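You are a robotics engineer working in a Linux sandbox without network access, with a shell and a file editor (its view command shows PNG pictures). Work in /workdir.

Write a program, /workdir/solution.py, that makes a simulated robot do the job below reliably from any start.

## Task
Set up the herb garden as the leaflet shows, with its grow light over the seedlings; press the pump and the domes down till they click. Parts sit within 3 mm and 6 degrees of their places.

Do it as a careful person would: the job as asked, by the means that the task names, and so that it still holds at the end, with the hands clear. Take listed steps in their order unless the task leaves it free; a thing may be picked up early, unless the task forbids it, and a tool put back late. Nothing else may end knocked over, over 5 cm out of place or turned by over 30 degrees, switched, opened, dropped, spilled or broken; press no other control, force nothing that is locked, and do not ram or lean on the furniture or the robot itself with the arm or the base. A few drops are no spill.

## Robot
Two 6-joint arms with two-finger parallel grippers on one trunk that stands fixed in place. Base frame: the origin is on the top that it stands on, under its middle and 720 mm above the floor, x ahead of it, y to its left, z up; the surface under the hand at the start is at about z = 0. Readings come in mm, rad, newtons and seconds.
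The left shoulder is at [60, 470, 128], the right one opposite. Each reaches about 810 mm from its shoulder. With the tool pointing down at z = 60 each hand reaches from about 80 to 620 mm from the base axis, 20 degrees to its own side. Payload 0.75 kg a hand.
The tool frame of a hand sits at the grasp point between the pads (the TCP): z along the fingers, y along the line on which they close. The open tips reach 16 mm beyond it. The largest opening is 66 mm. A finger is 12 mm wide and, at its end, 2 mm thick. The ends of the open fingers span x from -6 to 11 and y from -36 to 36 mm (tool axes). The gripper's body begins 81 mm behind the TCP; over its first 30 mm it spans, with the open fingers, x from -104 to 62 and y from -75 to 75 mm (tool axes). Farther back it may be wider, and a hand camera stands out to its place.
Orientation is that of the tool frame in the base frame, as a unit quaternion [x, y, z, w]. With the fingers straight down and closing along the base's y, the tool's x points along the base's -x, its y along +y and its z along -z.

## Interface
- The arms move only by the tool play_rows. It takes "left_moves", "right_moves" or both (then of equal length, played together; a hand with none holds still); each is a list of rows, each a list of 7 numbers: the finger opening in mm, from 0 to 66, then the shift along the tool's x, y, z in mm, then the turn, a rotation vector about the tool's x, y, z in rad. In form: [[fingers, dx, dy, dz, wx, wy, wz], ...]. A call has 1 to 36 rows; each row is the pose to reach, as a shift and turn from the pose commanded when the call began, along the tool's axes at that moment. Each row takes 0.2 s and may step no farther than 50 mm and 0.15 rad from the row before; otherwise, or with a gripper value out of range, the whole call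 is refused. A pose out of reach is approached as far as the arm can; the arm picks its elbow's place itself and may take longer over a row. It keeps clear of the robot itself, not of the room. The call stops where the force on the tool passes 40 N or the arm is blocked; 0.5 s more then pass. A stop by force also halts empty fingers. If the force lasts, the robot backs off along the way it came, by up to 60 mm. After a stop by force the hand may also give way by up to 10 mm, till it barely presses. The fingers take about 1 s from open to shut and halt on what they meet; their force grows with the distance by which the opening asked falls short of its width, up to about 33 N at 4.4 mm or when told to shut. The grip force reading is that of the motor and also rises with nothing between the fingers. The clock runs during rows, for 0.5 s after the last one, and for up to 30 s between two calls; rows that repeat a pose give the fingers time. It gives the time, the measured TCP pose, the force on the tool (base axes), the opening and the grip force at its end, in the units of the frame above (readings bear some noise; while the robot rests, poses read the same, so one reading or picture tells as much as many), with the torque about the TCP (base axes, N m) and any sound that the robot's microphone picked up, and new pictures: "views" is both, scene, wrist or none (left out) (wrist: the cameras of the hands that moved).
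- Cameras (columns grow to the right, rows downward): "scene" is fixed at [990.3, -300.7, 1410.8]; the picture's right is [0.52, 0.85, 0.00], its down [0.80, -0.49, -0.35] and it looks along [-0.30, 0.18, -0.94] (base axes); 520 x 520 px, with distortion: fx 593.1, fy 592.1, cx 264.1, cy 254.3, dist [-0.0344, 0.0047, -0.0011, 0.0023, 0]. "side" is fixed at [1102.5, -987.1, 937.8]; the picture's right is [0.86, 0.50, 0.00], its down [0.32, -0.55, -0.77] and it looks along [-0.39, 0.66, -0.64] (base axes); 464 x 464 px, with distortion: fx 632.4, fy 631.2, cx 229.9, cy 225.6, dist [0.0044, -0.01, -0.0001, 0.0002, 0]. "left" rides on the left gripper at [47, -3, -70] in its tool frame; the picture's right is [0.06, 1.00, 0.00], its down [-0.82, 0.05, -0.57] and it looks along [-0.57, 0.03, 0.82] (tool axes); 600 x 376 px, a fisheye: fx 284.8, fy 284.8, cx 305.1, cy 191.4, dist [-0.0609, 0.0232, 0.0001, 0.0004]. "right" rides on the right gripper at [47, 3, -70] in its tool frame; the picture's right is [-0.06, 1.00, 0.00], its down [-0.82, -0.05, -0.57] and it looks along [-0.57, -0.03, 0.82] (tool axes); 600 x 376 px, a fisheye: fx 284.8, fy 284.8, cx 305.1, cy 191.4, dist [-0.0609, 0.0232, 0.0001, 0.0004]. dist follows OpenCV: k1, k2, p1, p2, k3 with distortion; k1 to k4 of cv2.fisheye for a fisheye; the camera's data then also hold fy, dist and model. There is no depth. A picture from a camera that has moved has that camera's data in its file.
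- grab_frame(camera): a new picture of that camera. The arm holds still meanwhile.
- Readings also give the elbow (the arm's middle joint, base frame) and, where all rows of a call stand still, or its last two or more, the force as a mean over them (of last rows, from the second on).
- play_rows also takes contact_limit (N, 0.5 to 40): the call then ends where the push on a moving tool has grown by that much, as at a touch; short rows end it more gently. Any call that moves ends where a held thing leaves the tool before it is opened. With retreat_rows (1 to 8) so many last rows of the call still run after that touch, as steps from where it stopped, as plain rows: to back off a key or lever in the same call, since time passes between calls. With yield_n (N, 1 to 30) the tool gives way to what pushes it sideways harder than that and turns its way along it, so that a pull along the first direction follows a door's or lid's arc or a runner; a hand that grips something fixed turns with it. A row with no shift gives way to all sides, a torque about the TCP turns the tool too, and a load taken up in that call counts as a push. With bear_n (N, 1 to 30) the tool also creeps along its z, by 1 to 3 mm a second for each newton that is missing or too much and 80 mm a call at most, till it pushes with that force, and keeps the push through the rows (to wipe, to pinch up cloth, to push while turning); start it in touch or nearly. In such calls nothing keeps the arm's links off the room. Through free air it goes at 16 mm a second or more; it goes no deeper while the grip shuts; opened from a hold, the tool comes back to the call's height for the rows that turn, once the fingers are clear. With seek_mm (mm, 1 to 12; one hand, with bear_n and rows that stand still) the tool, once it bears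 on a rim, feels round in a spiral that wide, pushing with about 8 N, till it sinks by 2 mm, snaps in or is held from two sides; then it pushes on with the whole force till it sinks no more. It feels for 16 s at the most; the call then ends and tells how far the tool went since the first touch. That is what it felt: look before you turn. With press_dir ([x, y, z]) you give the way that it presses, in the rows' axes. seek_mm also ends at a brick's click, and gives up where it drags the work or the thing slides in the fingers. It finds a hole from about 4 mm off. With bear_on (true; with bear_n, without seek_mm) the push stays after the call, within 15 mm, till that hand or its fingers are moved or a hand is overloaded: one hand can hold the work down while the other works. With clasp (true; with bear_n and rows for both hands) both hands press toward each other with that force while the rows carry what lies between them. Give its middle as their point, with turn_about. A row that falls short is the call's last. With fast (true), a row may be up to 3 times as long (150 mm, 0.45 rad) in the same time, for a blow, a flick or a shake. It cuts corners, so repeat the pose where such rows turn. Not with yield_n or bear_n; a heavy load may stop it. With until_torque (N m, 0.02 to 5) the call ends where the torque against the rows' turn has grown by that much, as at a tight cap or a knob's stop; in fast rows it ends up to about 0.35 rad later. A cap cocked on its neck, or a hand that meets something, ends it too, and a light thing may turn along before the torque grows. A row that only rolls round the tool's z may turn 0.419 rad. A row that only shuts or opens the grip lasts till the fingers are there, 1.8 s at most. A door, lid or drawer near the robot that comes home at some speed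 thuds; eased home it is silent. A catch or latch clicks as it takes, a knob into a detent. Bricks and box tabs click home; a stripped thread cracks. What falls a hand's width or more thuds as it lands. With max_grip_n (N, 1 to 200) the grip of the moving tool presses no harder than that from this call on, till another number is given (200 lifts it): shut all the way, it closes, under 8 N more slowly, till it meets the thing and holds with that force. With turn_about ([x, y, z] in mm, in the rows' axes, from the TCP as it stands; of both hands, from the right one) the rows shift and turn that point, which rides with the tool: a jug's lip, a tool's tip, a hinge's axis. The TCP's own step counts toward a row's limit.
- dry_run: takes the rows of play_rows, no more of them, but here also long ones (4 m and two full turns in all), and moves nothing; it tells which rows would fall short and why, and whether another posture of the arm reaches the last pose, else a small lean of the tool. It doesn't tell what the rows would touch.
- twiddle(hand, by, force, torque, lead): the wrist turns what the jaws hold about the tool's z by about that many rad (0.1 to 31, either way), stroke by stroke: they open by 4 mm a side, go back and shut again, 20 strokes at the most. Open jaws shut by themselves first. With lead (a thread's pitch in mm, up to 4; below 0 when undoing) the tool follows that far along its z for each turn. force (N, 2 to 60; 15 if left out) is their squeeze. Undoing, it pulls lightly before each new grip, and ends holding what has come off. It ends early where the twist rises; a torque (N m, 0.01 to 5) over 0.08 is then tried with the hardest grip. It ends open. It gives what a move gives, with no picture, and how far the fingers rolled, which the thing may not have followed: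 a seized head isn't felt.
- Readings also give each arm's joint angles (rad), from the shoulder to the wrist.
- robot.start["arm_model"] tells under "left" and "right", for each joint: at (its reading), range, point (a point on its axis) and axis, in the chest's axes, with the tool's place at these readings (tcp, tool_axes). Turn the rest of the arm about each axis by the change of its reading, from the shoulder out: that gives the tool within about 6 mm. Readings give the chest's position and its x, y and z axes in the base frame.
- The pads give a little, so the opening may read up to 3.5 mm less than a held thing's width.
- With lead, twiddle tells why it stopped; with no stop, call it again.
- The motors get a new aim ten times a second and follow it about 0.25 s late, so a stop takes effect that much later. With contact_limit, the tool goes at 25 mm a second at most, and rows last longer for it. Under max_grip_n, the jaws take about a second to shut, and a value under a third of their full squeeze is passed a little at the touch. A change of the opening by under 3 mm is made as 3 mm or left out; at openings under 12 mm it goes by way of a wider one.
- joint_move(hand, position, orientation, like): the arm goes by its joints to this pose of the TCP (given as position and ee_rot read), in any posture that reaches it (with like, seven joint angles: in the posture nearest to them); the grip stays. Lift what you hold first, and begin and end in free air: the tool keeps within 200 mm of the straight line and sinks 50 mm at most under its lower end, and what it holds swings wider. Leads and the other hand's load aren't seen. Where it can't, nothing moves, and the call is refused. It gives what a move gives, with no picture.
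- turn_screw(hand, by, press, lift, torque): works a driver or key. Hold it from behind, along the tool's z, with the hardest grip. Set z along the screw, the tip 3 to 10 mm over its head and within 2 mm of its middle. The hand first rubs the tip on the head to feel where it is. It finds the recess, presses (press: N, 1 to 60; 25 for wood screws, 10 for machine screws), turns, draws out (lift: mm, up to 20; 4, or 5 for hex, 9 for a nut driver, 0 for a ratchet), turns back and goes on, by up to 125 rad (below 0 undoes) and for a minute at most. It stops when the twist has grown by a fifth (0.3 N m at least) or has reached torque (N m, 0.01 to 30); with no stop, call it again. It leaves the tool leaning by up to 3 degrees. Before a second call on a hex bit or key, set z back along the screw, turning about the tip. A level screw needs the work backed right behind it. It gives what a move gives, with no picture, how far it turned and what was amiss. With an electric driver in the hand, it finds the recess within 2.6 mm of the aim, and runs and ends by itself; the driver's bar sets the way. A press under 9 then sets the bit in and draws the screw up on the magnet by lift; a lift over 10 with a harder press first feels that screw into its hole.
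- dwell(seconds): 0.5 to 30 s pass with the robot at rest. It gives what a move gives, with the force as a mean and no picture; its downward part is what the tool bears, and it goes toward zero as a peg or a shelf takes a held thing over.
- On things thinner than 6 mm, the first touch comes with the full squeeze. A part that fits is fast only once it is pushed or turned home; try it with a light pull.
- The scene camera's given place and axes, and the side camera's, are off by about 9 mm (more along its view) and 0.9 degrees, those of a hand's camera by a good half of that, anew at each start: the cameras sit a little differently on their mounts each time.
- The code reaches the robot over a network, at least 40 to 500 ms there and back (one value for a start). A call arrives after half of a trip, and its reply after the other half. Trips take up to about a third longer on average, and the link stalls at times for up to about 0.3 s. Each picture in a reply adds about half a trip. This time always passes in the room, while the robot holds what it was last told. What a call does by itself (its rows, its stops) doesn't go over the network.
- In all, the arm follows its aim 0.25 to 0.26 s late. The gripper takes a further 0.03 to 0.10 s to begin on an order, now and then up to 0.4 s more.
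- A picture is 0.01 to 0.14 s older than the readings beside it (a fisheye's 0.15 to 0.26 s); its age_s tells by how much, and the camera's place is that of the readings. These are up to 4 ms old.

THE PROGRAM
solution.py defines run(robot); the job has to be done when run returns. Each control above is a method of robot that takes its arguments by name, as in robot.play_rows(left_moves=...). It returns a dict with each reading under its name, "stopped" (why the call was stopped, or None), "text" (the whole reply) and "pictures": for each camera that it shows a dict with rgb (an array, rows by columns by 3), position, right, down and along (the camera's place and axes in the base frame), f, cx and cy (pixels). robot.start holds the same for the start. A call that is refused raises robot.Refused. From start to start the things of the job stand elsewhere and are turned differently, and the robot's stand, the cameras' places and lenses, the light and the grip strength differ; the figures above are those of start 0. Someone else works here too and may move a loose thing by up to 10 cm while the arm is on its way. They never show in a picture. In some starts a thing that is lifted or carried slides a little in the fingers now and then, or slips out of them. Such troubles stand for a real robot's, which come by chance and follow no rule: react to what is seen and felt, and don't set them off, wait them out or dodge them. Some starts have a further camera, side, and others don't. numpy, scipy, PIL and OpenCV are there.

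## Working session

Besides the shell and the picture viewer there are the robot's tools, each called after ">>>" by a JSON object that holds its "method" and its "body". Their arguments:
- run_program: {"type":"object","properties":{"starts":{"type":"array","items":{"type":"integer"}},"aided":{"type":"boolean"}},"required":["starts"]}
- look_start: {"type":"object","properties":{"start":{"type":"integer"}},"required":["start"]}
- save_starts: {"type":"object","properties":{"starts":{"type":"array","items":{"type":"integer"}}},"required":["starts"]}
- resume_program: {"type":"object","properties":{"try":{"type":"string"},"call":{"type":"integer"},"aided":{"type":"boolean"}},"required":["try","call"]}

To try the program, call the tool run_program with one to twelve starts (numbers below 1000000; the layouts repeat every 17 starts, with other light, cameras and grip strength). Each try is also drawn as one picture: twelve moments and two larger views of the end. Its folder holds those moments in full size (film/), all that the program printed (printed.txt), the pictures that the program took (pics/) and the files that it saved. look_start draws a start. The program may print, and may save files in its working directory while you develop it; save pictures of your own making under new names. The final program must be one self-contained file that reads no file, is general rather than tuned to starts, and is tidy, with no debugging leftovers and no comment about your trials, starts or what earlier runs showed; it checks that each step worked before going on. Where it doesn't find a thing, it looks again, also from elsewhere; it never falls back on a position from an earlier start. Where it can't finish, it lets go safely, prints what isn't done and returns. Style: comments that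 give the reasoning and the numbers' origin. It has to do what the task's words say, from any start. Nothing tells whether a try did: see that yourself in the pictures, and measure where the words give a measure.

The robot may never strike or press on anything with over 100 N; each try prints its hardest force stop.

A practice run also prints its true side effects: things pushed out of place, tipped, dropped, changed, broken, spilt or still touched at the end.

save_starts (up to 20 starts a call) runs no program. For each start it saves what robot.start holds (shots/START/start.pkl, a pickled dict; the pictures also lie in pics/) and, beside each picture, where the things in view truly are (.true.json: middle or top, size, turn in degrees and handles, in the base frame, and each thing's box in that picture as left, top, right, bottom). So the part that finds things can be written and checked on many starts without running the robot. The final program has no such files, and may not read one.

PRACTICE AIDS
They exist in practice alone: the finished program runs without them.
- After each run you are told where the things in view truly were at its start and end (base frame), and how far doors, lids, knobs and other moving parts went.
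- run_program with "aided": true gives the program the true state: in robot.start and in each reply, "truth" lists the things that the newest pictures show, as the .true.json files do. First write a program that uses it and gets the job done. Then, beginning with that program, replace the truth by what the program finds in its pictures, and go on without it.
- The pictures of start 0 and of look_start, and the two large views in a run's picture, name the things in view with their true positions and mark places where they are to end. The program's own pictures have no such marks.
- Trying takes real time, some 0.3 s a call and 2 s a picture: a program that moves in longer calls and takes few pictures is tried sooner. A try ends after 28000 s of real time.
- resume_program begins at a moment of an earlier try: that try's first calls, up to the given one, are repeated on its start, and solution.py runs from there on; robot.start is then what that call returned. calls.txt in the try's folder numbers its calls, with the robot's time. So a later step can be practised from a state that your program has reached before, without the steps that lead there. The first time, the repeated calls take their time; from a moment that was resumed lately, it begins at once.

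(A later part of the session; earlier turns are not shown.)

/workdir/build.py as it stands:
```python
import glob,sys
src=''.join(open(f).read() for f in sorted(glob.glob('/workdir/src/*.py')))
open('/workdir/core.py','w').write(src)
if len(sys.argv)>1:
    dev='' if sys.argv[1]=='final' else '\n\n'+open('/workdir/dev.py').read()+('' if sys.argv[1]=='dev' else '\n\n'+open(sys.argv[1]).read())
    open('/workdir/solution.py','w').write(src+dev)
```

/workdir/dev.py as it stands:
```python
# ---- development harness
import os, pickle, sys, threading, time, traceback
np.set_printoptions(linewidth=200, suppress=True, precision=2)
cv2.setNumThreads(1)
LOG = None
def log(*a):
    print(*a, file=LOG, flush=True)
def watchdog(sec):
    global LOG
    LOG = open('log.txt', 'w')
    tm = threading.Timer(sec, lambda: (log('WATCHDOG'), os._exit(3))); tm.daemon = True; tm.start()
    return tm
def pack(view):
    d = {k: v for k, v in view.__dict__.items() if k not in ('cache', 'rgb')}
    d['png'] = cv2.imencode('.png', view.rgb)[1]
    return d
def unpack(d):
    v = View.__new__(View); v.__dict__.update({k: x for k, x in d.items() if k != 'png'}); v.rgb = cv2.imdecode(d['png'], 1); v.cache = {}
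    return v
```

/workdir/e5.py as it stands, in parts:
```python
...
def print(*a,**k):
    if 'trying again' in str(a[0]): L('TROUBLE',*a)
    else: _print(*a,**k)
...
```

View /tmp/a.png

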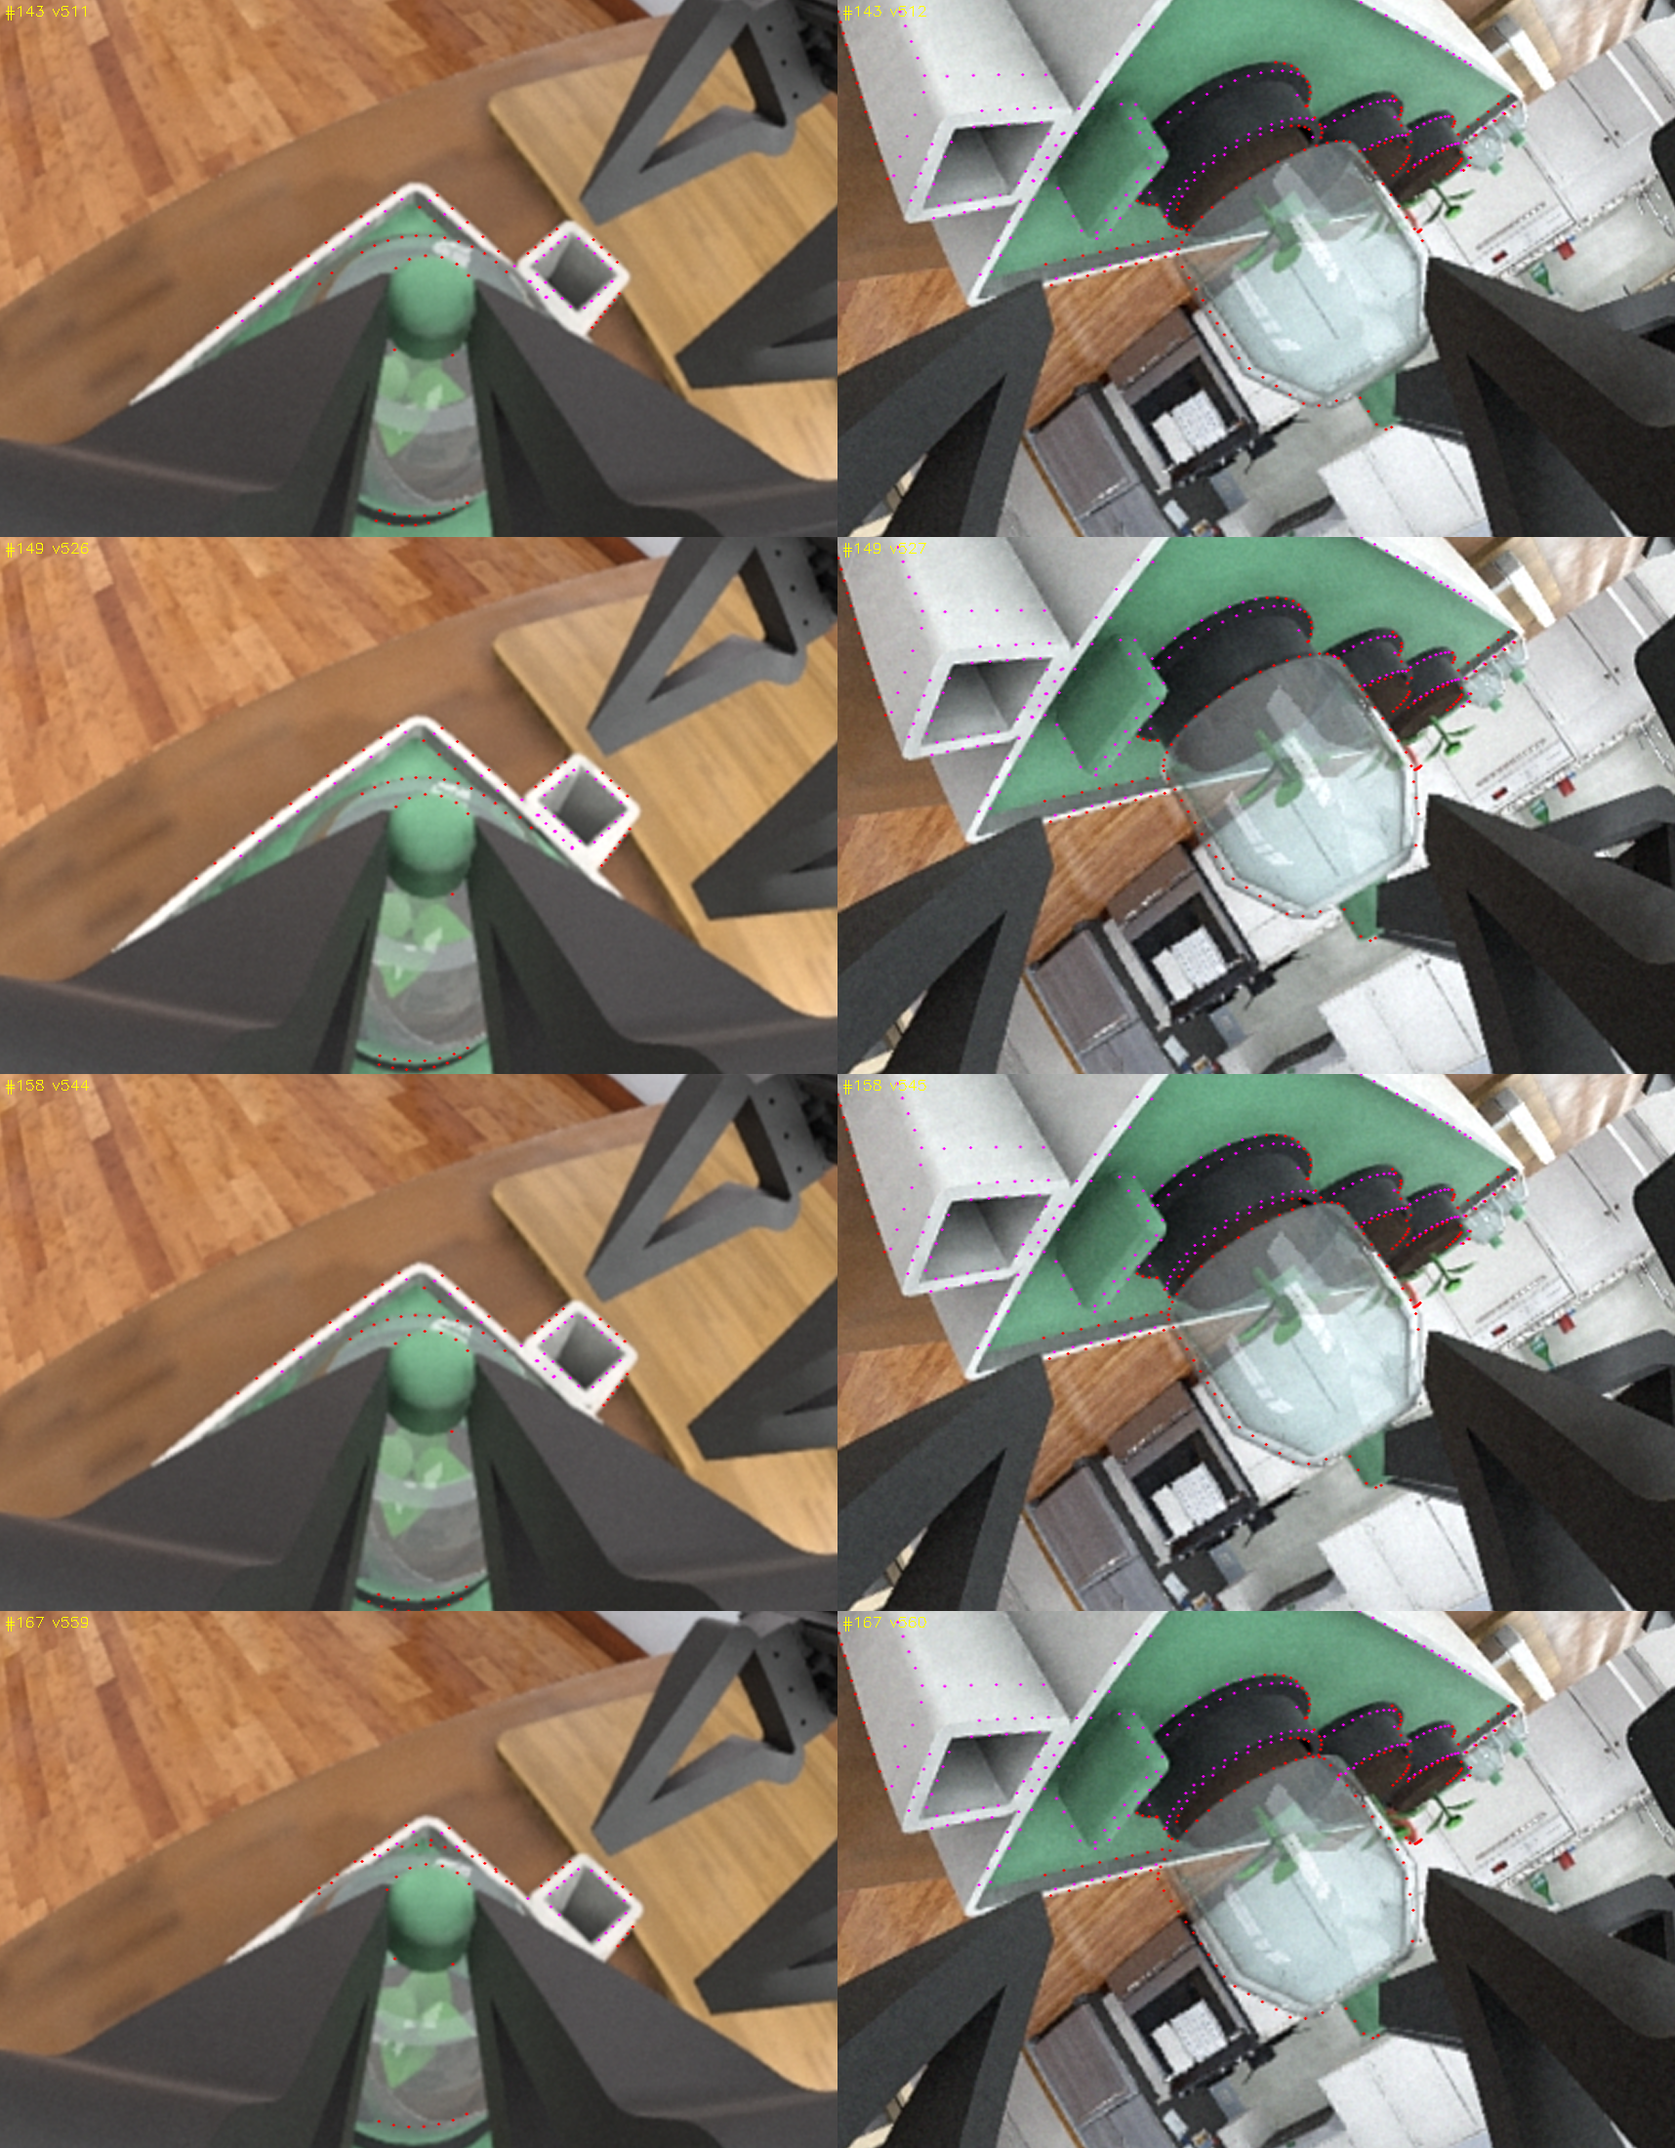

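```bash
cd /workdir && awk '$1>=268 && $1<=330' runs/021_start1013/log.txt | cut -c1-190 | head -50; echo; awk '$1>=325 && $1<=385' runs/021_start1024/log.txt | cut -c1-170 | head -40
```

```text
 268  575   fit#46 [268] tank 0.50[0.6] d[-0. -0.  0.] r[-0.  0. -0.]
 270  581   fit#47 [270] tank 0.36[0.5] d[-0. -0.  0.] r[-0.  0.  0.]
 270  581   fit#48 [267, 268, 270] tank 0.68[1.  0.8 0.6] d[-0.4 -0.1 -0.8] r[-0.1 -0.1 -0.1] | deck 0.74[0.9 0.4 0.9] d[-0.1  0.1  0.2] r[0.2 0.1 0.2]
 270  581  =sight off [-3.5 -1.8 45.9] tilt [ 0.1 -0.6  0.2] w 5.2 slip [0.7 0.7 0.5]
 272  583   fit#49 [272] tank 0.00[1.] d[ 0.4 -0.1  0.8] r[0.1 0.1 0. ] | deck 0.82[0.9] d[ 0.1 -0.1 -0.3] r[-0.  -0.1 -0.1]
 273  583   fit#50 [273] tank 0.51[0.7] d[-0. -0.  0.] r[-0.  0.  0.]
 275  589   fit#51 [275] tank 0.66[0.8] d[-0.  0.  0.] r[ 0.  0. -0.]
 275  589   fit#52 [272, 273, 275] tank 0.68[1.  0.7 0.8] d[-0.3 -0.2 -0. ] r[-0.  -0.1 -0.1] | deck 0.83[0.9 0.9 0.7] d[ 0.1  0.1 -0. ] r[0.1 0.1 0.2]
 275  589  =sight off [-2.   0.2 43.1] tilt [ 0.4 -0.2  0.2] w 5.2 slip [1.  0.6 0.2]
 276  591  enter L [ 0.  0. 76.] [[ 1.   0.6  1.  -0.4  1.  -0.1] [ 0.4  0.8  1.2  1.3  1.2 -2. ]] 35
 278  592    fit#53 [278] tank 0.00[1.] d[0.5 0.3 0. ] r[0.  0.1 0.1] | deck 0.84[0.9] d[-0.1 -0.  -0.1] r[-0.1 -0.2 -0.3]
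 279  592    fit#54 [279] tank 0.66[0.8] d[-0.  0. -0.] r[-0.  0. -0.]
 281  598    fit#55 [281] tank 0.48[0.7] d[-0. -0.  0.] r[-0.  0.  0.]
 281  598    fit#56 [278, 279, 281] tank 0.67[1.  0.9 0.7] d[-0.5 -0.6  0.2] r[-0.1 -0.1 -0.1] | deck 0.83[0.9 0.7 0.9] d[ 0.2  0.1 -0.1] r[0.3 0.1 0.3]
 281  598   =sight off [ 0.6  0.2 42.4] tilt [-0.2 -0.1  0.1] w 5.2 slip [ 1.1  0.7 -0.1]
 284  604   tap [ 0.4  0.2 -0.4]
 285  604     fit#57 [285] tank 0.70[1.] d[ 0.3  1.3 -0.1] r[0.1 0.1 0.1] | deck 0.84[0.9] d[-0.2 -0.1  0.1] r[-0.3  0.  -0.2]
 286  604     fit#58 [286] tank 0.54[0.9] d[-0. -0.  0.] r[-0.  0.  0.]
 288  610     fit#59 [288] tank 0.18[0.3] d[ 0. -0.  0.] r[-0. -0.  0.]
 288  610     !! sight Trouble('the tank has moved')
 288  610    !! reached Trouble('the tank has moved')
 288  610   !! enter Trouble('the tank has moved')
 289  612  !! insert Trouble('the tank has moved')
 289  612 TROUBLE the tank has moved; trying again
 289  612 recover deck[512.2  85.3 130.2] [ 0.  0. 76.] False
 290  613 insert L [ 0.  0. 76.]
 295  624  fit#60 [293, 295] tank 0.89[1. 1.] d[ 0.5 -1.  -0.3] r[-0.  -0.   0.1]
 298  638  =watch 2
 299  638   fit#61 [299] tank 0.00[1.] d[0. 0. 0.] r[0. 0. 0.] | deck 0.84[0.9] d[-0.1  0.  -0.2] r[ 0.1 -0.1 -0.1]
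 300  638   fit#62 [300] tank 0.67[0.8] d[ 0.  0. -0.] r[ 0. -0. -0.]
 302  644   fit#63 [302] tank 0.64[0.8] d[-0.  0. -0.] r[0. 0. 0.]
 302  644   fit#64 [299, 300, 302] tank 0.70[1.  0.7 0.9] d[0.2 0.1 0.9] r[-0.1  0.  -0.4] | deck 0.89[0.9 0.9 0.9] d[ 0.1  0.1 -0.1] r[0.1 0.1 0.2]
 302  644  =sight off [ 0.7 -1.  52.8] tilt [-0.1  0.2  0.8] w 5.2 slip [ 1.   0.7 -0.2]
 304  646   fit#65 [304] tank 0.00[1.] d[ 0.  -0.  -0.9] r[ 0.1 -0.   0.4] | deck 0.83[0.9] d[-0.2 -0.1  0.2] r[-0.2 -0.  -0.3]
 305  646   fit#66 [305] tank 0.52[0.8] d[-0.  0. -0.] r[0. 0. 0.]
 307  652   fit#67 [307] tank 0.63[0.7] d[-0. -0.  0.] r[-0.  0. -0.]
 307  652   fit#68 [304, 305, 307] tank 0.69[1.  1.  0.7] d[-0.7 -0.3  0.3] r[-0.  -0.  -0.3] | deck 0.89[0.9 0.9 0.9] d[ 0.3  0.  -0.1] r[0.1 0.  0.2]
 307  652  =sight off [ 0.   0.2 44.4] tilt [ 0.3  0.3 -0.4] w 5.2 slip [ 1.1  0.6 -0.2]
 309  655  enter L [ 0.  0. 76.] [[ 0.7  0.4  1.3  0.6  0.8 -1.8] [ 1.2  0.7  0.9 -0.6  1.2  1.3]] 35
 311  657    fit#69 [311] tank 0.00[1.] d[ 0.7  0.3 -0.3] r[0.  0.  0.3] | deck 0.83[0.9] d[-0. -0.  0.] r[ 0.  -0.1  0. ]
 312  657    fit#70 [312] tank 0.67[0.8] d[-0. -0.  0.] r[-0.  0. -0.]
 314  663    fit#71 [314] tank 0.12[0.7] d[-0. -0.  0.] r[-0.  0.  0.]
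 314  663    fit#72 [311, 312, 314] tank 0.68[1.  0.7 1. ] d[-0.7 -0.2 -0. ] r[-0.  -0.  -0.2] | deck 0.91[0.9 0.9 0.9] d[ 0.1  0.  -0. ] r[0.  0.1 0.1]
 314  663   =sight off [-0.6 -0.8 41.3] tilt [-0.2 -0.   0.1] w 5.2 slip [ 1.2  0.6 -0.2]
 315  665   tap [-0.3  1.1 -1.1]
 316  665     fit#73 [316] tank 0.00[1.] d[0.5 0.  0. ] r[0.  0.  0.2] | deck 0.83[0.9] d[0.1 0.1 0.1] r[-0.1  0.1  0.1]
 317  665     fit#74 [317] tank 0.21[0.9] d[-0.  0. -0.] r[ 0.  0. -0.]
 319  671     fit#75 [319] tank 0.59[0.7] d[-0.  0. -0.] r[0. 0. 0.]
 319  671     fit#76 [316, 317, 319] tank 0.72[1.  1.  0.8] d[-1.3  0.8 -0.6] r[-0.  -0.   0.1] | deck 0.92[0.9 1.  0.9] d[ 0. -0.  0.] r[0. 0. 0.]
 319  671    =sight off [ 0.4 -0.5 29.1] tilt [ 0.2 -0.2 -0.2] w 5.2 slip [ 1.2  0.6 -0.1]

 332  596 fit#91 [330, 332] tank 0.86[1.  0.9] d[ 1.8 -1.1 -0.3] r[ 0.1 -0.1 -0. ] | deck 0.85[0.9 0.8] d[ 2.2 -2.1 -0.5] r[ 0.1 -0.1 -0.4]
 332  596 =sits True off [-0.9 -0.4 -0.2] tilt [-0.   0.1 -0.4] 
 332  596 ######## step 4 pot cpu 35
 332  596 =plan [R [[ 0.8  0.8 51.7] ?] [[348.8  18.3   2.7] None]]
 332  596 lift R pot[ 505.5 -126.    36.5] [[ 0.8  0.8 51.7] ?]
 337  604   fit#92 [335, 337] pot 0.94[1. 1.] d[ 0.7 -0.5  3.1] r[ 0.2 -0.3  0. ]
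 339  609   fit#93 [335, 337, 339] pot 0.95[1. 1. 1.] d[-0.3  0.1  0.4] r[ 0.1 -0.2  0.1]
 346  620   !! grip Trouble('the fingers missed the pot')
 346  620  !! lift Trouble('the fingers missed the pot')
 346  620 TROUBLE the fingers missed the pot; trying again
 346  620 recover pot[ 505.9 -126.4   40. ] [68.  0. 40.] False
 346  620 =plan [R [[ 0.   1.2 51.7] ?] [[348.8  18.3   2.7] None]]
 346  620 lift R pot[ 505.9 -126.4   40. ] [[ 0.   1.2 51.7] ?]
 352  633   fit#94 [349, 352] pot 0.83[0.9 0.8] d[ 7.5  5.7 -0.8] r[-0.1  0.   0.1]
 355  641   fit#95 [349, 352, 355] pot 0.86[0.9 0.9 1. ] d[0.6 0.3 0.2] r[ 0.1 -0.1  0.1]
 361  650  =grip opening 54.0 lean 8 camup -0.1 at [ 0.  0. 42.]
 363  652  fit#96 [363] pot 0.80[0.9] d[-0.1  0.5 -0.1] r[ 0.4 -0.1  0. ]
 363  652 set_down R [348.8  18.3   2.7]
 365  656  fit#97 [365] pot 0.84[0.9] d[-0.1 -0.1 -0. ] r[-0.4  0.4  0. ]
 370  663  =lower False [0.5 1.3 4.3]
 373  667 =plan [L [[-1.3 -2.2 51.5] ?] None]
 373  667 lift L pot[348.8  18.6  27.8] [[-1.3 -2.2 51.5] ?]
 379  685  fit#98 [376, 379] tank 0.87[0.8 1. ] d[-1.5  1.  -0.6] r[-0.1  0.1 -0. ]
 384  697   fit#99 [382, 384] pot 0.82[1.  0.8] d[-0.7  0.3  1.3] r[ 0.4 -0.5  0.2]
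```

```bash
cd /workdir && cat src/10_* src/20_* src/30_*
```

```text
"""Set up the herb garden as its leaflet shows.

Units are mm, radians and newtons; poses are 4 x 4 matrices in the base frame.
"""
import contextlib
import functools
import itertools
import re
import types

import cv2
import numpy as np
from scipy.spatial import ConvexHull
from scipy.spatial.transform import Rotation

DEG = np.pi / 180
X, Y, Z = np.eye(3)


class Trouble(Exception):
    """A step did not work out; the text says which."""


class Stopped(Trouble):
    """The robot ended a move early."""


class Unreachable(Trouble):
    """A pose is beyond the arm."""


class Misfit(Trouble):
    """A part doesn't go in as it is held."""


class Lost(Trouble):
    """A thing is nowhere to be seen."""


# What ends a step but not the job; a picture that shows too little can also upset the arithmetic.
MISHAPS = (Trouble, ArithmeticError, LookupError, ValueError, cv2.error)


# ---------------------------------------------------------------- geometry

def rot_x(a):
    c, s = np.cos(a), np.sin(a)
    return np.array([[1.0, 0, 0], [0, c, -s], [0, s, c]])


def rot_y(a):
    c, s = np.cos(a), np.sin(a)
    return np.array([[c, 0, s], [0, 1.0, 0], [-s, 0, c]])


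def rot_z(a):
    c, s = np.cos(a), np.sin(a)
    return np.array([[c, -s, 0], [s, c, 0], [0, 0, 1.0]])


def turn(vector):
    """The rotation matrix of a rotation vector."""
    return cv2.Rodrigues(np.array(vector, float))[0]


def turn_of(matrix):
    """The rotation vector of a rotation matrix."""
    return Rotation.from_matrix(matrix).as_rotvec()


def pose(place=(0, 0, 0), axes=None):
    result = np.eye(4)
    result[:3, 3] = place
    if axes is not None:
        result[:3, :3] = axes
    return result


def inverse(frame):
    """Solved in full: with a mere transpose, rounding errors would triple whenever a pose is turned about itself."""
    return np.linalg.inv(frame)


def apply(frame, points):
    return np.asarray(points, float) @ frame[:3, :3].T + frame[:3, 3]


def local(frame, points):
    return (np.asarray(points, float) - frame[:3, 3]) @ frame[:3, :3]


def shifted(frame, shift):
    return pose(frame[:3, 3] + shift, frame[:3, :3])


def twisted(frame, twist):
    """The frame turned about its own origin by twist[:3] and moved by twist[3:] (base axes)."""
    return pose(frame[:3, 3] + twist[3:], turn(twist[:3]) @ frame[:3, :3])


def twist_to(start, goal):
    return np.r_[turn_of(goal[:3, :3] @ start[:3, :3].T), goal[:3, 3] - start[:3, 3]]


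def norm(vectors):
    return np.sqrt(np.sum(np.square(vectors), axis=-1))


def unit(vectors):
    vectors = np.asarray(vectors, float)
    return vectors / (norm(vectors)[..., None] + 1e-12)


def angle_between(a, b):
    return np.arccos(np.clip(np.sum(unit(a) * unit(b), axis=-1), -1, 1))


def cross_matrix(v):
    zero = np.zeros(v.shape[:-1])
    x, y, z = v[..., 0], v[..., 1], v[..., 2]
    return np.stack([zero, -z, y, z, zero, -x, -y, x, zero], -1).reshape(v.shape + (3,))


def hand_axes(heading, lean, roll=0.0):
    """Tool axes with the fingers leaning from straight down toward the heading."""
    return rot_z(heading) @ rot_y(np.pi - lean) @ rot_z(roll)


# -------------------------------------------------------------- kinematics
# Link lengths and joint ranges are those of robot.start["arm_model"]. The six angles used here
# are waist, shoulder, elbow, forearm roll, wrist pitch and wrist roll; the left arm reports
# waist and rolls with the opposite sign.

SIDES = ("left", "right")
SHOULDER = {"left": np.array([60.0, 470, 128]), "right": np.array([60.0, -470, 128])}
UPPER_ARM = np.array([59.55, 0, 300])
UPPER_LENGTH, FOREARM, HAND = norm(UPPER_ARM), 300.0, 200.0
CRANK = np.arctan2(UPPER_ARM[0], UPPER_ARM[2])
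JOINT_LOW = np.array([-3.05, -1.81, 0.03, -3.05, -1.83, -3.05])
JOINT_HIGH = np.array([3.05, 1.22, 3.10, 3.05, 2.19, 3.05])


def chain(side, q):
    """The tool's pose, and a point on each joint's axis with that axis."""
    base = SHOULDER[side]
    waist = rot_z(q[0])
    elbow = base + waist @ rot_y(q[1]) @ UPPER_ARM
    forearm = waist @ rot_y(q[1] + q[2])
    wrist = elbow + forearm[:, 2] * FOREARM
    rolled = forearm @ rot_z(q[3])
    tool = rolled @ rot_y(q[4]) @ rot_z(q[5])
    points = np.array([base, base, elbow, elbow, wrist, wrist])
    axes = np.array([Z, waist[:, 1], waist[:, 1], forearm[:, 2], rolled[:, 1], tool[:, 2]])
    return pose(wrist + tool[:, 2] * HAND, tool), points, axes


def forward(side, q):
    return chain(side, q)[0]


def joints_for(side, tools):
    """Joint angles (elbow up, wrist bent down) for one tool pose or a stack; NaN out of reach."""
    axes = tools[..., :3, :3]
    wrist = tools[..., :3, 3] - axes[..., 2] * HAND - SHOULDER[side]
    cosine = (np.sum(wrist ** 2, -1) - UPPER_LENGTH ** 2 - FOREARM ** 2) / (2 * UPPER_LENGTH * FOREARM)
    bend = np.arccos(np.where(np.abs(cosine) <= 1, cosine, np.nan))
    waist = np.arctan2(wrist[..., 1], wrist[..., 0])
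    shoulder = (np.arctan2(norm(wrist[..., :2]), wrist[..., 2]) - CRANK
                - np.arctan2(FOREARM * np.sin(bend), UPPER_LENGTH + FOREARM * np.cos(bend)))
    slope = shoulder + bend + CRANK
    cw, sw, cs, ss = np.cos(waist), np.sin(waist), np.cos(slope), np.sin(slope)
    forearm = np.stack([cw * cs, sw * cs, -ss, -sw, cw, 0 * cw, cw * ss, sw * ss, cs], -1)
    m = forearm.reshape(axes.shape) @ axes
    return np.stack([waist, shoulder, bend + CRANK, np.arctan2(m[..., 1, 2], m[..., 0, 2]),
                     np.arccos(np.clip(m[..., 2, 2], -1, 1)), np.arctan2(m[..., 2, 1], -m[..., 2, 0])], -1)


# ----------------------------------------------------------------- cameras

class View:
    """One picture with its lens and the camera's pose (axes: right, down, along)."""

    def __init__(self, name, picture):
        self.name = name
        self.rgb = picture["rgb"]
        self.focal = np.array([picture["f"], picture.get("fy", picture["f"])])
        self.centre = np.array([picture["cx"], picture["cy"]])
        self.dist = np.r_[picture.get("dist", []), np.zeros(5)]
        self.fisheye = picture.get("model") == "fisheye"
        axes = np.array([picture["right"], picture["down"], picture["along"]]).T
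        self.pose = pose(picture["position"], Rotation.from_matrix(axes).as_matrix())
        self.q = None          # the arm's joint readings
        self.cover = []        # the hands and what they held, which hide things in this picture
        self.cast = np.zeros(2)
        self.cache = {}

    @property
    def place(self):
        return self.pose[:3, 3]

    def _stretch(self, angle):
        k, square = self.dist, angle * angle
        return 1 + square * (k[0] + square * (k[1] + square * (k[2] + square * k[3])))

    def pixels_of(self, seen):
        """Pixels of points given in the camera's axes."""
        if self.fisheye:
            radius = norm(seen[..., :2]) + 1e-9
            angle = np.arctan2(radius, seen[..., 2])
            return seen[..., :2] * (angle * self._stretch(angle) / radius)[..., None] * self.focal + self.centre
        k = self.dist
        depth = np.maximum(seen[..., 2], 1e-6)
        x, y = np.clip(seen[..., 0] / depth, -2, 2), np.clip(seen[..., 1] / depth, -2, 2)
        square = x * x + y * y
        gain = 1 + square * (k[0] + square * (k[1] + square * k[4]))
        return np.stack([x * gain + 2 * k[2] * x * y + k[3] * (square + 2 * x * x),
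                         y * gain + k[2] * (square + 2 * y * y) + 2 * k[3] * x * y], -1) * self.focal + self.centre

    def project(self, points):
        return self.pixels_of(local(self.pose, points))

    def bearings(self, pixels):
        """Unit rays through pixels, in the camera's axes."""
        flat = (np.asarray(pixels, float) - self.centre) / self.focal
        if self.fisheye:
            radius = norm(flat) + 1e-9
            angle = radius
            for _ in range(8):
                angle = radius / self._stretch(angle)
            return np.concatenate([flat * (np.sin(angle) / radius)[..., None], np.cos(angle)[..., None]], -1)
        ray = np.concatenate([flat, np.ones(flat.shape[:-1] + (1,))], -1)
        for _ in range(6):
            ray[..., :2] += flat - (self.pixels_of(ray) - self.centre) / self.focal
        return unit(ray)

    def rays(self, pixels):
        return self.bearings(pixels) @ self.pose[:3, :3].T

    def at_height(self, pixels, height):
        rays = self.rays(pixels)
        return self.place + rays * ((height - self.place[2]) / rays[..., 2])[..., None]


# ------------------------------------------------------------- calibration
# The joints' zeros are off by a degree or two and a hand camera sits some millimetres off its
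# given place, but both stay the same during a run. They are found by bundle adjustment: features
# of the room, seen from many postures, must each stay in one place.

def features(view, free):
    """Bearings and RootSIFT descriptors of the picture's features where the mask is free."""
    grey = cv2.cvtColor(view.rgb, cv2.COLOR_RGB2GRAY)
    keys, codes = cv2.SIFT_create(900, contrastThreshold=0.012).detectAndCompute(grey, free.astype(np.uint8))
    if len(keys) < 2:
        return np.zeros((0, 3)), np.zeros((0, 128), np.float32)
    pixels = np.array([key.pt for key in keys]) - 0.25      # OpenCV's SIFT reports a quarter pixel too far
    return view.bearings(pixels), np.sqrt(codes / codes.sum(1, keepdims=True))


def matches(view_a, found_a, view_b, found_b):
    """Index pairs of features that look alike and fit one motion of the camera."""
    if min(len(found_a[0]), len(found_b[0])) < 15:
        return []
    likeness = found_a[1] @ found_b[1].T
    a = np.arange(len(likeness))
    b = likeness.argmax(1)
    second, best = np.partition(likeness, -2, axis=1)[:, -2:].T
    keep = (likeness.argmax(0)[b] == a) & (1 - best < 0.6 * (1 - second))
    a, b = a[keep], b[keep]
    ray_a, ray_b = found_a[0][a], found_b[0][b]
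    plane = unit(np.cross(view_b.place - view_a.place, ray_a @ view_a.pose[:3, :3].T))
    # The readings are good to some degrees, which bounds how far a match lies off its epipolar plane.
    keep = (np.abs(np.sum(plane * (ray_b @ view_b.pose[:3, :3].T), 1)) < 0.2) & (ray_a[:, 2] > 0.3) & (ray_b[:, 2] > 0.3)
    a, b, ray_a, ray_b = a[keep], b[keep], ray_a[keep], ray_b[keep]
    if len(a) < 12:
        return []
    _, fits = cv2.findEssentialMat(ray_a[:, :2] / ray_a[:, 2:], ray_b[:, :2] / ray_b[:, 2:], np.eye(3),
                                   cv2.RANSAC, 0.99, 0.005, 300)
    if fits is None or np.count_nonzero(fits) < 11:
        return []
    return list(zip(a[fits[:, 0] > 0], b[fits[:, 0] > 0]))


def feature_tracks(views, found):
    """Lists of (view, feature) that show one and the same point."""
    parent = {}

    def root(node):
        while parent.setdefault(node, node) != node:
            node = parent[node]
        return node

    for i, j in itertools.combinations(range(len(views)), 2):
        if views[i].pose[:3, 2] @ views[j].pose[:3, 2] > 0.3:
            for a, b in matches(views[i], found[i], views[j], found[j]):
                parent[root((i, a))] = root((j, b))
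    groups = {}
    for node in list(parent):
        groups.setdefault(root(node), []).append(node)
    return [group for group in groups.values() if len({i for i, _ in group}) == len(group)]


def camera_and_slopes(side, q, mount, error):
    """A hand camera's pose for an arm's twelve errors (joints, mount), and its slopes by them."""
    tool, points, axes = chain(side, q + error[:6])
    camera = tool @ twisted(mount, error[6:])
    slopes = np.zeros((6, 12))
    slopes[:3, :6] = axes.T
    slopes[3:, :6] = np.cross(axes, camera[:3, 3] - points).T
    slopes[:3, 6:9] = slopes[3:, 9:] = tool[:3, :3]
    return camera, slopes


def adjust(views, found, mounts):
    """Each arm's twelve errors."""
    tracks = feature_tracks(views, found)
    if len(tracks) < 100:
        raise Trouble("the hand cameras see too little to calibrate the arms")
    n, m = len(views), len(tracks)
    view_of = np.array([i for track in tracks for i, _ in track])
    point_of = np.array([k for k, track in enumerate(tracks) for _ in track])
    seen = np.array([found[i][0][f] for track in tracks for i, f in track])
    sideways = unit(np.cross(seen, Y))
    across = np.stack([sideways, np.cross(seen, sideways)], 1)
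    # A point is a direction and an inverse distance from its first camera, so that far ones are no trouble.
    anchor = np.array([views[track[0][0]].place for track in tracks])
    direction = np.array([views[i].pose[:3, :3] @ found[i][0][f] for (i, f), *_ in tracks])
    nearness = np.full(m, 1 / 1500)
    # Unknowns: both arms' errors, then each picture's own small error from the readings' noise.
    spread = np.r_[np.tile([1.5 * DEG] * 6 + [0.6 * DEG] * 3 + [5] * 3, 2), np.tile([0.06 * DEG] * 3 + [0.3] * 3, n)]
    errors = np.zeros(len(spread))
    for step in range(24):
        tolerance = max(0.9, 20 * 0.78 ** step) / views[0].focal[0]
        cameras, slopes = np.zeros((n, 4, 4)), np.c_[np.zeros((6 * n, 24)), np.eye(6 * n)]
        for i, view in enumerate(views):
            first = 12 * SIDES.index(view.name)
            camera, slopes[6 * i:6 * i + 6, first:first + 12] = camera_and_slopes(
                view.name, view.q, mounts[view.name], errors[first:first + 12])
            cameras[i] = twisted(camera, errors[24 + 6 * i:30 + 6 * i])
        base = anchor[point_of] - cameras[view_of, :3, 3]
        ray = direction[point_of] + nearness[point_of, None] * base
        by_ray = across @ cameras[view_of, :3, :3].transpose(0, 2, 1) / norm(ray)[:, None, None]
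        miss = (by_ray @ ray[:, :, None])[:, :, 0]
        by_end = by_ray - (by_ray @ unit(ray)[:, :, None]) * unit(ray)[:, None, :]
        swing = unit(np.cross(direction, [0.1, 0.2, 1]))
        swings = np.stack([swing, np.cross(direction, swing)], 2)
        root = (2 / tolerance / (1 + (norm(miss) / tolerance) ** 2))[:, None, None]
        by_camera = root * np.concatenate([by_ray @ cross_matrix(ray), -by_end * nearness[point_of, None, None]], 2)
        by_point = root * np.concatenate([by_end @ swings[point_of], by_end @ base[:, :, None]], 2)
        miss = root * miss[:, :, None]
        point_info, point_pull = np.tile(np.diag([10, 10, 1e5]), (m, 1, 1)), np.zeros((m, 3, 1))
        np.add.at(point_info, point_of, by_point.transpose(0, 2, 1) @ by_point)
        np.add.at(point_pull, point_of, by_point.transpose(0, 2, 1) @ miss)
        info, pull = np.zeros((n, n, 6, 6)), np.zeros((n, 6, 1))
        np.add.at(info, (view_of, view_of), by_camera.transpose(0, 2, 1) @ by_camera)
        np.add.at(pull, view_of, by_camera.transpose(0, 2, 1) @ miss)
        # The points are eliminated (Schur complement), which leaves a small system.
        whiten = np.linalg.inv(np.linalg.cholesky(point_info))
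        link = np.zeros((m, n, 3, 6))
        link[point_of, view_of] = whiten[point_of] @ by_point.transpose(0, 2, 1) @ by_camera
        link = link.transpose(0, 2, 1, 3).reshape(3 * m, 6 * n)
        point_pull = (whiten @ point_pull).ravel()
        info = slopes.T @ (info.transpose(0, 2, 1, 3).reshape(6 * n, 6 * n) - link.T @ link) @ slopes + np.diag(spread ** -2.0)
        pull = slopes.T @ (pull.ravel() - link.T @ point_pull) + errors / spread ** 2
        change = -np.linalg.solve(info, pull) * (step >= 2)     # at first the points settle alone
        errors += change
        moved = -(whiten.transpose(0, 2, 1) @ (point_pull + link @ (slopes @ change)).reshape(m, 3, 1))
        direction = unit(direction + (swings @ moved[:, :2])[:, :, 0])
        nearness = np.clip(nearness + moved[:, 2, 0], 1e-5, 1 / 60)
    return {"left": errors[:12], "right": errors[12:24]}
```

```bash
cd /workdir && cat src/50_*; python3 -m pyflakes core.py 2>&1 | head; awk 'length>150' core.py | wc -l
```

```text
# ------------------------------------------------------------------ shapes

COLOURS = ["dark", "white", "glass", "peat", "mint", "leaf", "red", "blue", "paper", "metal"]


class Shape:
    """A rigid thing as convex solids, for collisions and for what hides what, and as edges to fit."""

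    def __init__(self):
        self.planes = np.zeros((0, 4))      # outward normal and offset of each face, solid by solid
        self.starts = []                    # each solid's first face
        self.colours = []                   # and its colour
        self.corners = np.zeros((0, 3))
        self.skin = np.zeros((0, 3))        # points on the surface, for when the thing is moved
        # For each point on an edge: place, direction, the two faces' normals, the radius of its
        # rounding, colour, the solid that it belongs to, and whether it shows only as an outline.
        self.edges = np.zeros((0, 16))

    def solid(self, corners, colour="dark", pitch=10):
        hull = ConvexHull(corners)
        self.starts.append(len(self.planes))
        self.colours.append(COLOURS.index(colour))
        self.planes = np.vstack([self.planes, np.unique(hull.equations.round(4), axis=0)])
        self.corners = np.vstack([self.corners, corners])
        points = []
        for a, b, c in hull.points[hull.simplices]:
            count = int(max(norm(b - a), norm(c - a), norm(c - b)) / pitch * 2) + 1
            i, j = np.triu_indices(count + 1)
            points.append(a + np.outer(i, b - a) / count + np.outer(count - j, c - a) / count)
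        points = np.vstack([hull.points[hull.vertices], *points])
        self.skin = np.vstack([self.skin, points[np.unique(np.round(points / pitch), axis=0, return_index=True)[1]]])
        return self

    def edge(self, points, direction, normal_a, normal_b, colour, rounding=0.0, smooth=False, owner=None):
        vectors = np.broadcast_arrays(points, direction, normal_a, normal_b)
        rest = [rounding, COLOURS.index(colour), len(self.starts) - 1 if owner is None else owner, smooth]
        self.edges = np.vstack([self.edges, np.c_[np.hstack(vectors), np.tile(rest, (len(points), 1))]])

    def box(self, low, high, colour="dark", rounding=0.0, solid=True, spacing=None, pitch=10):
        ends = np.array([low, high], float)
        if solid:
            self.solid(np.array(list(itertools.product(*ends.T))), colour, pitch)
        for along in range(3) if spacing else ():
            length = ends[1, along] - ends[0, along]
            count = max(1, round((length - 2 * rounding) / spacing))
            for side_a, side_b in itertools.product((0, 1), repeat=2):
                a, b = (along + 1) % 3, (along + 2) % 3
                normal_a, normal_b = np.eye(3)[a] * (2 * side_a - 1), np.eye(3)[b] * (2 * side_b - 1)
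                points = np.zeros((count, 3))
                points[:, along] = ends[0, along] + rounding + (length - 2 * rounding) * (np.arange(count) + 0.5) / count
                points[:, a], points[:, b] = ends[side_a, a], ends[side_b, b]
                self.edge(points - rounding * (normal_a + normal_b), np.eye(3)[along], normal_a, normal_b,
                          colour, rounding, owner=None if solid else -1)
        return self

    def revolved(self, profile, colour, centre=(0, 0), solid=True, rings=None, rounding=0.0, outline=True):
        """A body round an upright axis; the profile lists (radius, height) from the bottom up."""
        profile, centre = np.array(profile, float), np.r_[centre, 0]
        if solid:
            angles = np.arange(12) * np.pi / 6
            self.solid(np.array([centre + [1.02 * r * np.cos(a), 1.02 * r * np.sin(a), z] for r, z in profile for a in angles]), colour)
        owner = None if solid else -1
        slopes = unit(np.diff(profile, axis=0))
        normals = np.vstack([[0, -1], slopes[:, ::-1] * [1, -1], [0, 1]])

        def spun(vector, angles):
            return np.c_[vector[0] * np.cos(angles), vector[0] * np.sin(angles), np.full(len(angles), vector[1])]

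        for k in range(len(profile)) if rings is None else rings:
            count = int(np.clip(2.5 * profile[k, 0], 16, 48))
            angles = np.arange(count) * 2 * np.pi / count
            inset = rounding * (normals[k] + normals[k + 1]) / (1 + normals[k] @ normals[k + 1])
            self.edge(centre + spun(profile[k] - inset, angles), spun([1, 0], angles + np.pi / 2), spun(normals[k], angles),
                      spun(normals[k + 1], angles), colour, rounding, 0 < k < len(profile) - 1, owner)
        angles = np.arange(36) * np.pi / 18
        for k, slope in enumerate(slopes if outline else ()):
            count = round(norm(profile[k + 1] - profile[k]) / 3.5)
            for share in (np.arange(count) + 0.5) / max(count, 1):
                self.edge(centre + spun(profile[k] + share * (profile[k + 1] - profile[k]), angles), spun(slope, angles),
                          spun(normals[k + 1], angles - np.pi / 36), spun(normals[k + 1], angles + np.pi / 36), colour, 0, True, owner)
        return self

    def round_hole(self, centre, radius, face, colour):
        """The rim of a hole in a face that looks up (1) or down (-1)."""
        count = int(np.clip(2.5 * radius, 16, 40))
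        angles = np.arange(count) * 2 * np.pi / count
        out = np.c_[np.cos(angles), np.sin(angles), np.zeros(count)]
        self.edge(centre + radius * out, np.cross(Z, out), -out, face * Z, colour)
        return self

    def walls(self, centre, inner, outer, height, colour, spacing, foot=False):
        """Four walls round a hole, given by their half widths. The rounded corners give no edges, and the
        foot does only where another colour begins."""
        for out in (X, -X, Y, -Y):
            along = np.cross(Z, out)
            near, far, length = np.abs(out[:2]) @ inner, np.abs(out[:2]) @ outer, np.abs(along[:2]) @ inner
            self.solid(np.array([centre + a * out + b * along + c * Z for a in (near, far) for c in (0, height)
                                 for b in (-length - far + near, length + far - near)]), colour)
            count = int(2 * length / spacing)
            row = centre + np.outer((2 * np.arange(count) + 1) / count - 1, along) * (length - 0.4 * spacing)
            for (reach, side), (level, face) in itertools.product(((near, -out), (far, out)), ((height, Z), (0, -Z))[:1 + foot]):
                self.edge(row + reach * out + level * Z, along, side, face, colour)
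        return self

    def distance(self, points):
        """At least how far points lie outside the shape."""
        return np.maximum.reduceat(points @ self.planes[:, :3].T + self.planes[:, 3], self.starts, axis=-1).min(-1)

    def crossings(self, eye, points):
        """Where the lines from the eye (0) through the points (1) enter each solid; inf for a miss."""
        slope = (points - eye) @ self.planes[:, :3].T + 1e-9
        at = -(self.planes[:, :3] @ eye + self.planes[:, 3]) / slope
        enter = np.maximum.reduceat(np.where(slope < 0, at, 0), self.starts, axis=1)
        leave = np.minimum.reduceat(np.where(slope > 0, at, np.inf), self.starts, axis=1)
        return np.where(enter < leave, enter, np.inf)


class Thing:
    """A shape at a pose. It may be a copy, which keeps where its original was at some moment."""

    def __init__(self, kind, frame, shape=None, original=None):
        self.kind, self.pose, self.original = kind, frame, original or self
        self.shape = shape or SHAPES[kind]
        self.shown = 0          # how many points of its outline the pictures of the last fit could show
        self.support = 0.0      # the share of them that they bore out
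        self.supports = []      # the same picture by picture; near 1 where one shows little of it
        self.low, self.high = self.shape.corners.min(0), self.shape.corners.max(0)
        self.middle = (self.low + self.high) / 2
        self.radius = norm(self.shape.corners - self.middle).max()

    @property
    def centre(self):
        return apply(self.pose, self.middle)

    @property
    def corners(self):
        return apply(self.pose, self.shape.corners)

    @property
    def foot(self):
        """The corners of its underside, in its own frame."""
        return self.shape.corners[self.shape.corners[:, 2] < 1]

    def distance(self, points, cap):
        """How far the points lie outside; only distances under the cap are worked out."""
        result = np.full(points.shape[:-1], float(cap))
        own = local(self.pose, points)
        near = ((own > self.low - cap) & (own < self.high + cap)).all(-1)
        if near.any():
            result[near] = np.minimum(self.shape.distance(own[near]), cap)
        return result

    def in_sight_lines(self, eye, points):
        rays, to_middle = unit(points - eye), self.centre - eye
        along = np.maximum(rays @ to_middle, 0)
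        return to_middle @ to_middle - along ** 2 < self.radius ** 2
python3.13: No module named pyflakes
2
```

```bash
cd /workdir && python3 - <<'E'
import ast,re,collections
s=open('core.py').read(); t=ast.parse(s)
names=collections.Counter(re.findall(r'[A-Za-z_]\w*',re.sub(r'#.*|""".*?"""','',s)))
for n in ast.walk(t):
    if isinstance(n,(ast.FunctionDef,ast.ClassDef)) and names[n.name]<2: print('unused',n.name)
    if isinstance(n,ast.Name) and isinstance(n.ctx,ast.Store) and names[n.id]<2: print('unused var',n.id,n.lineno)
    if isinstance(n,ast.FunctionDef):
        used={x.id for x in ast.walk(n) if isinstance(x,ast.Name) and isinstance(x.ctx,ast.Load)}
        for a in n.args.args:
            if a.arg not in used and a.arg!='self': print('unused arg',n.name,a.arg)
        for x in ast.walk(n):
            if isinstance(x,ast.Name) and isinstance(x.ctx,ast.Store) and x.id not in used and x.id!='_': print('unused local',n.name,x.id)
for i,l in enumerate(s.split('\n')):
    if len(l)>150: print(i,len(l))
E
python3 build.py e5.py
```

```text
unused run
1628 152
1676 151
```

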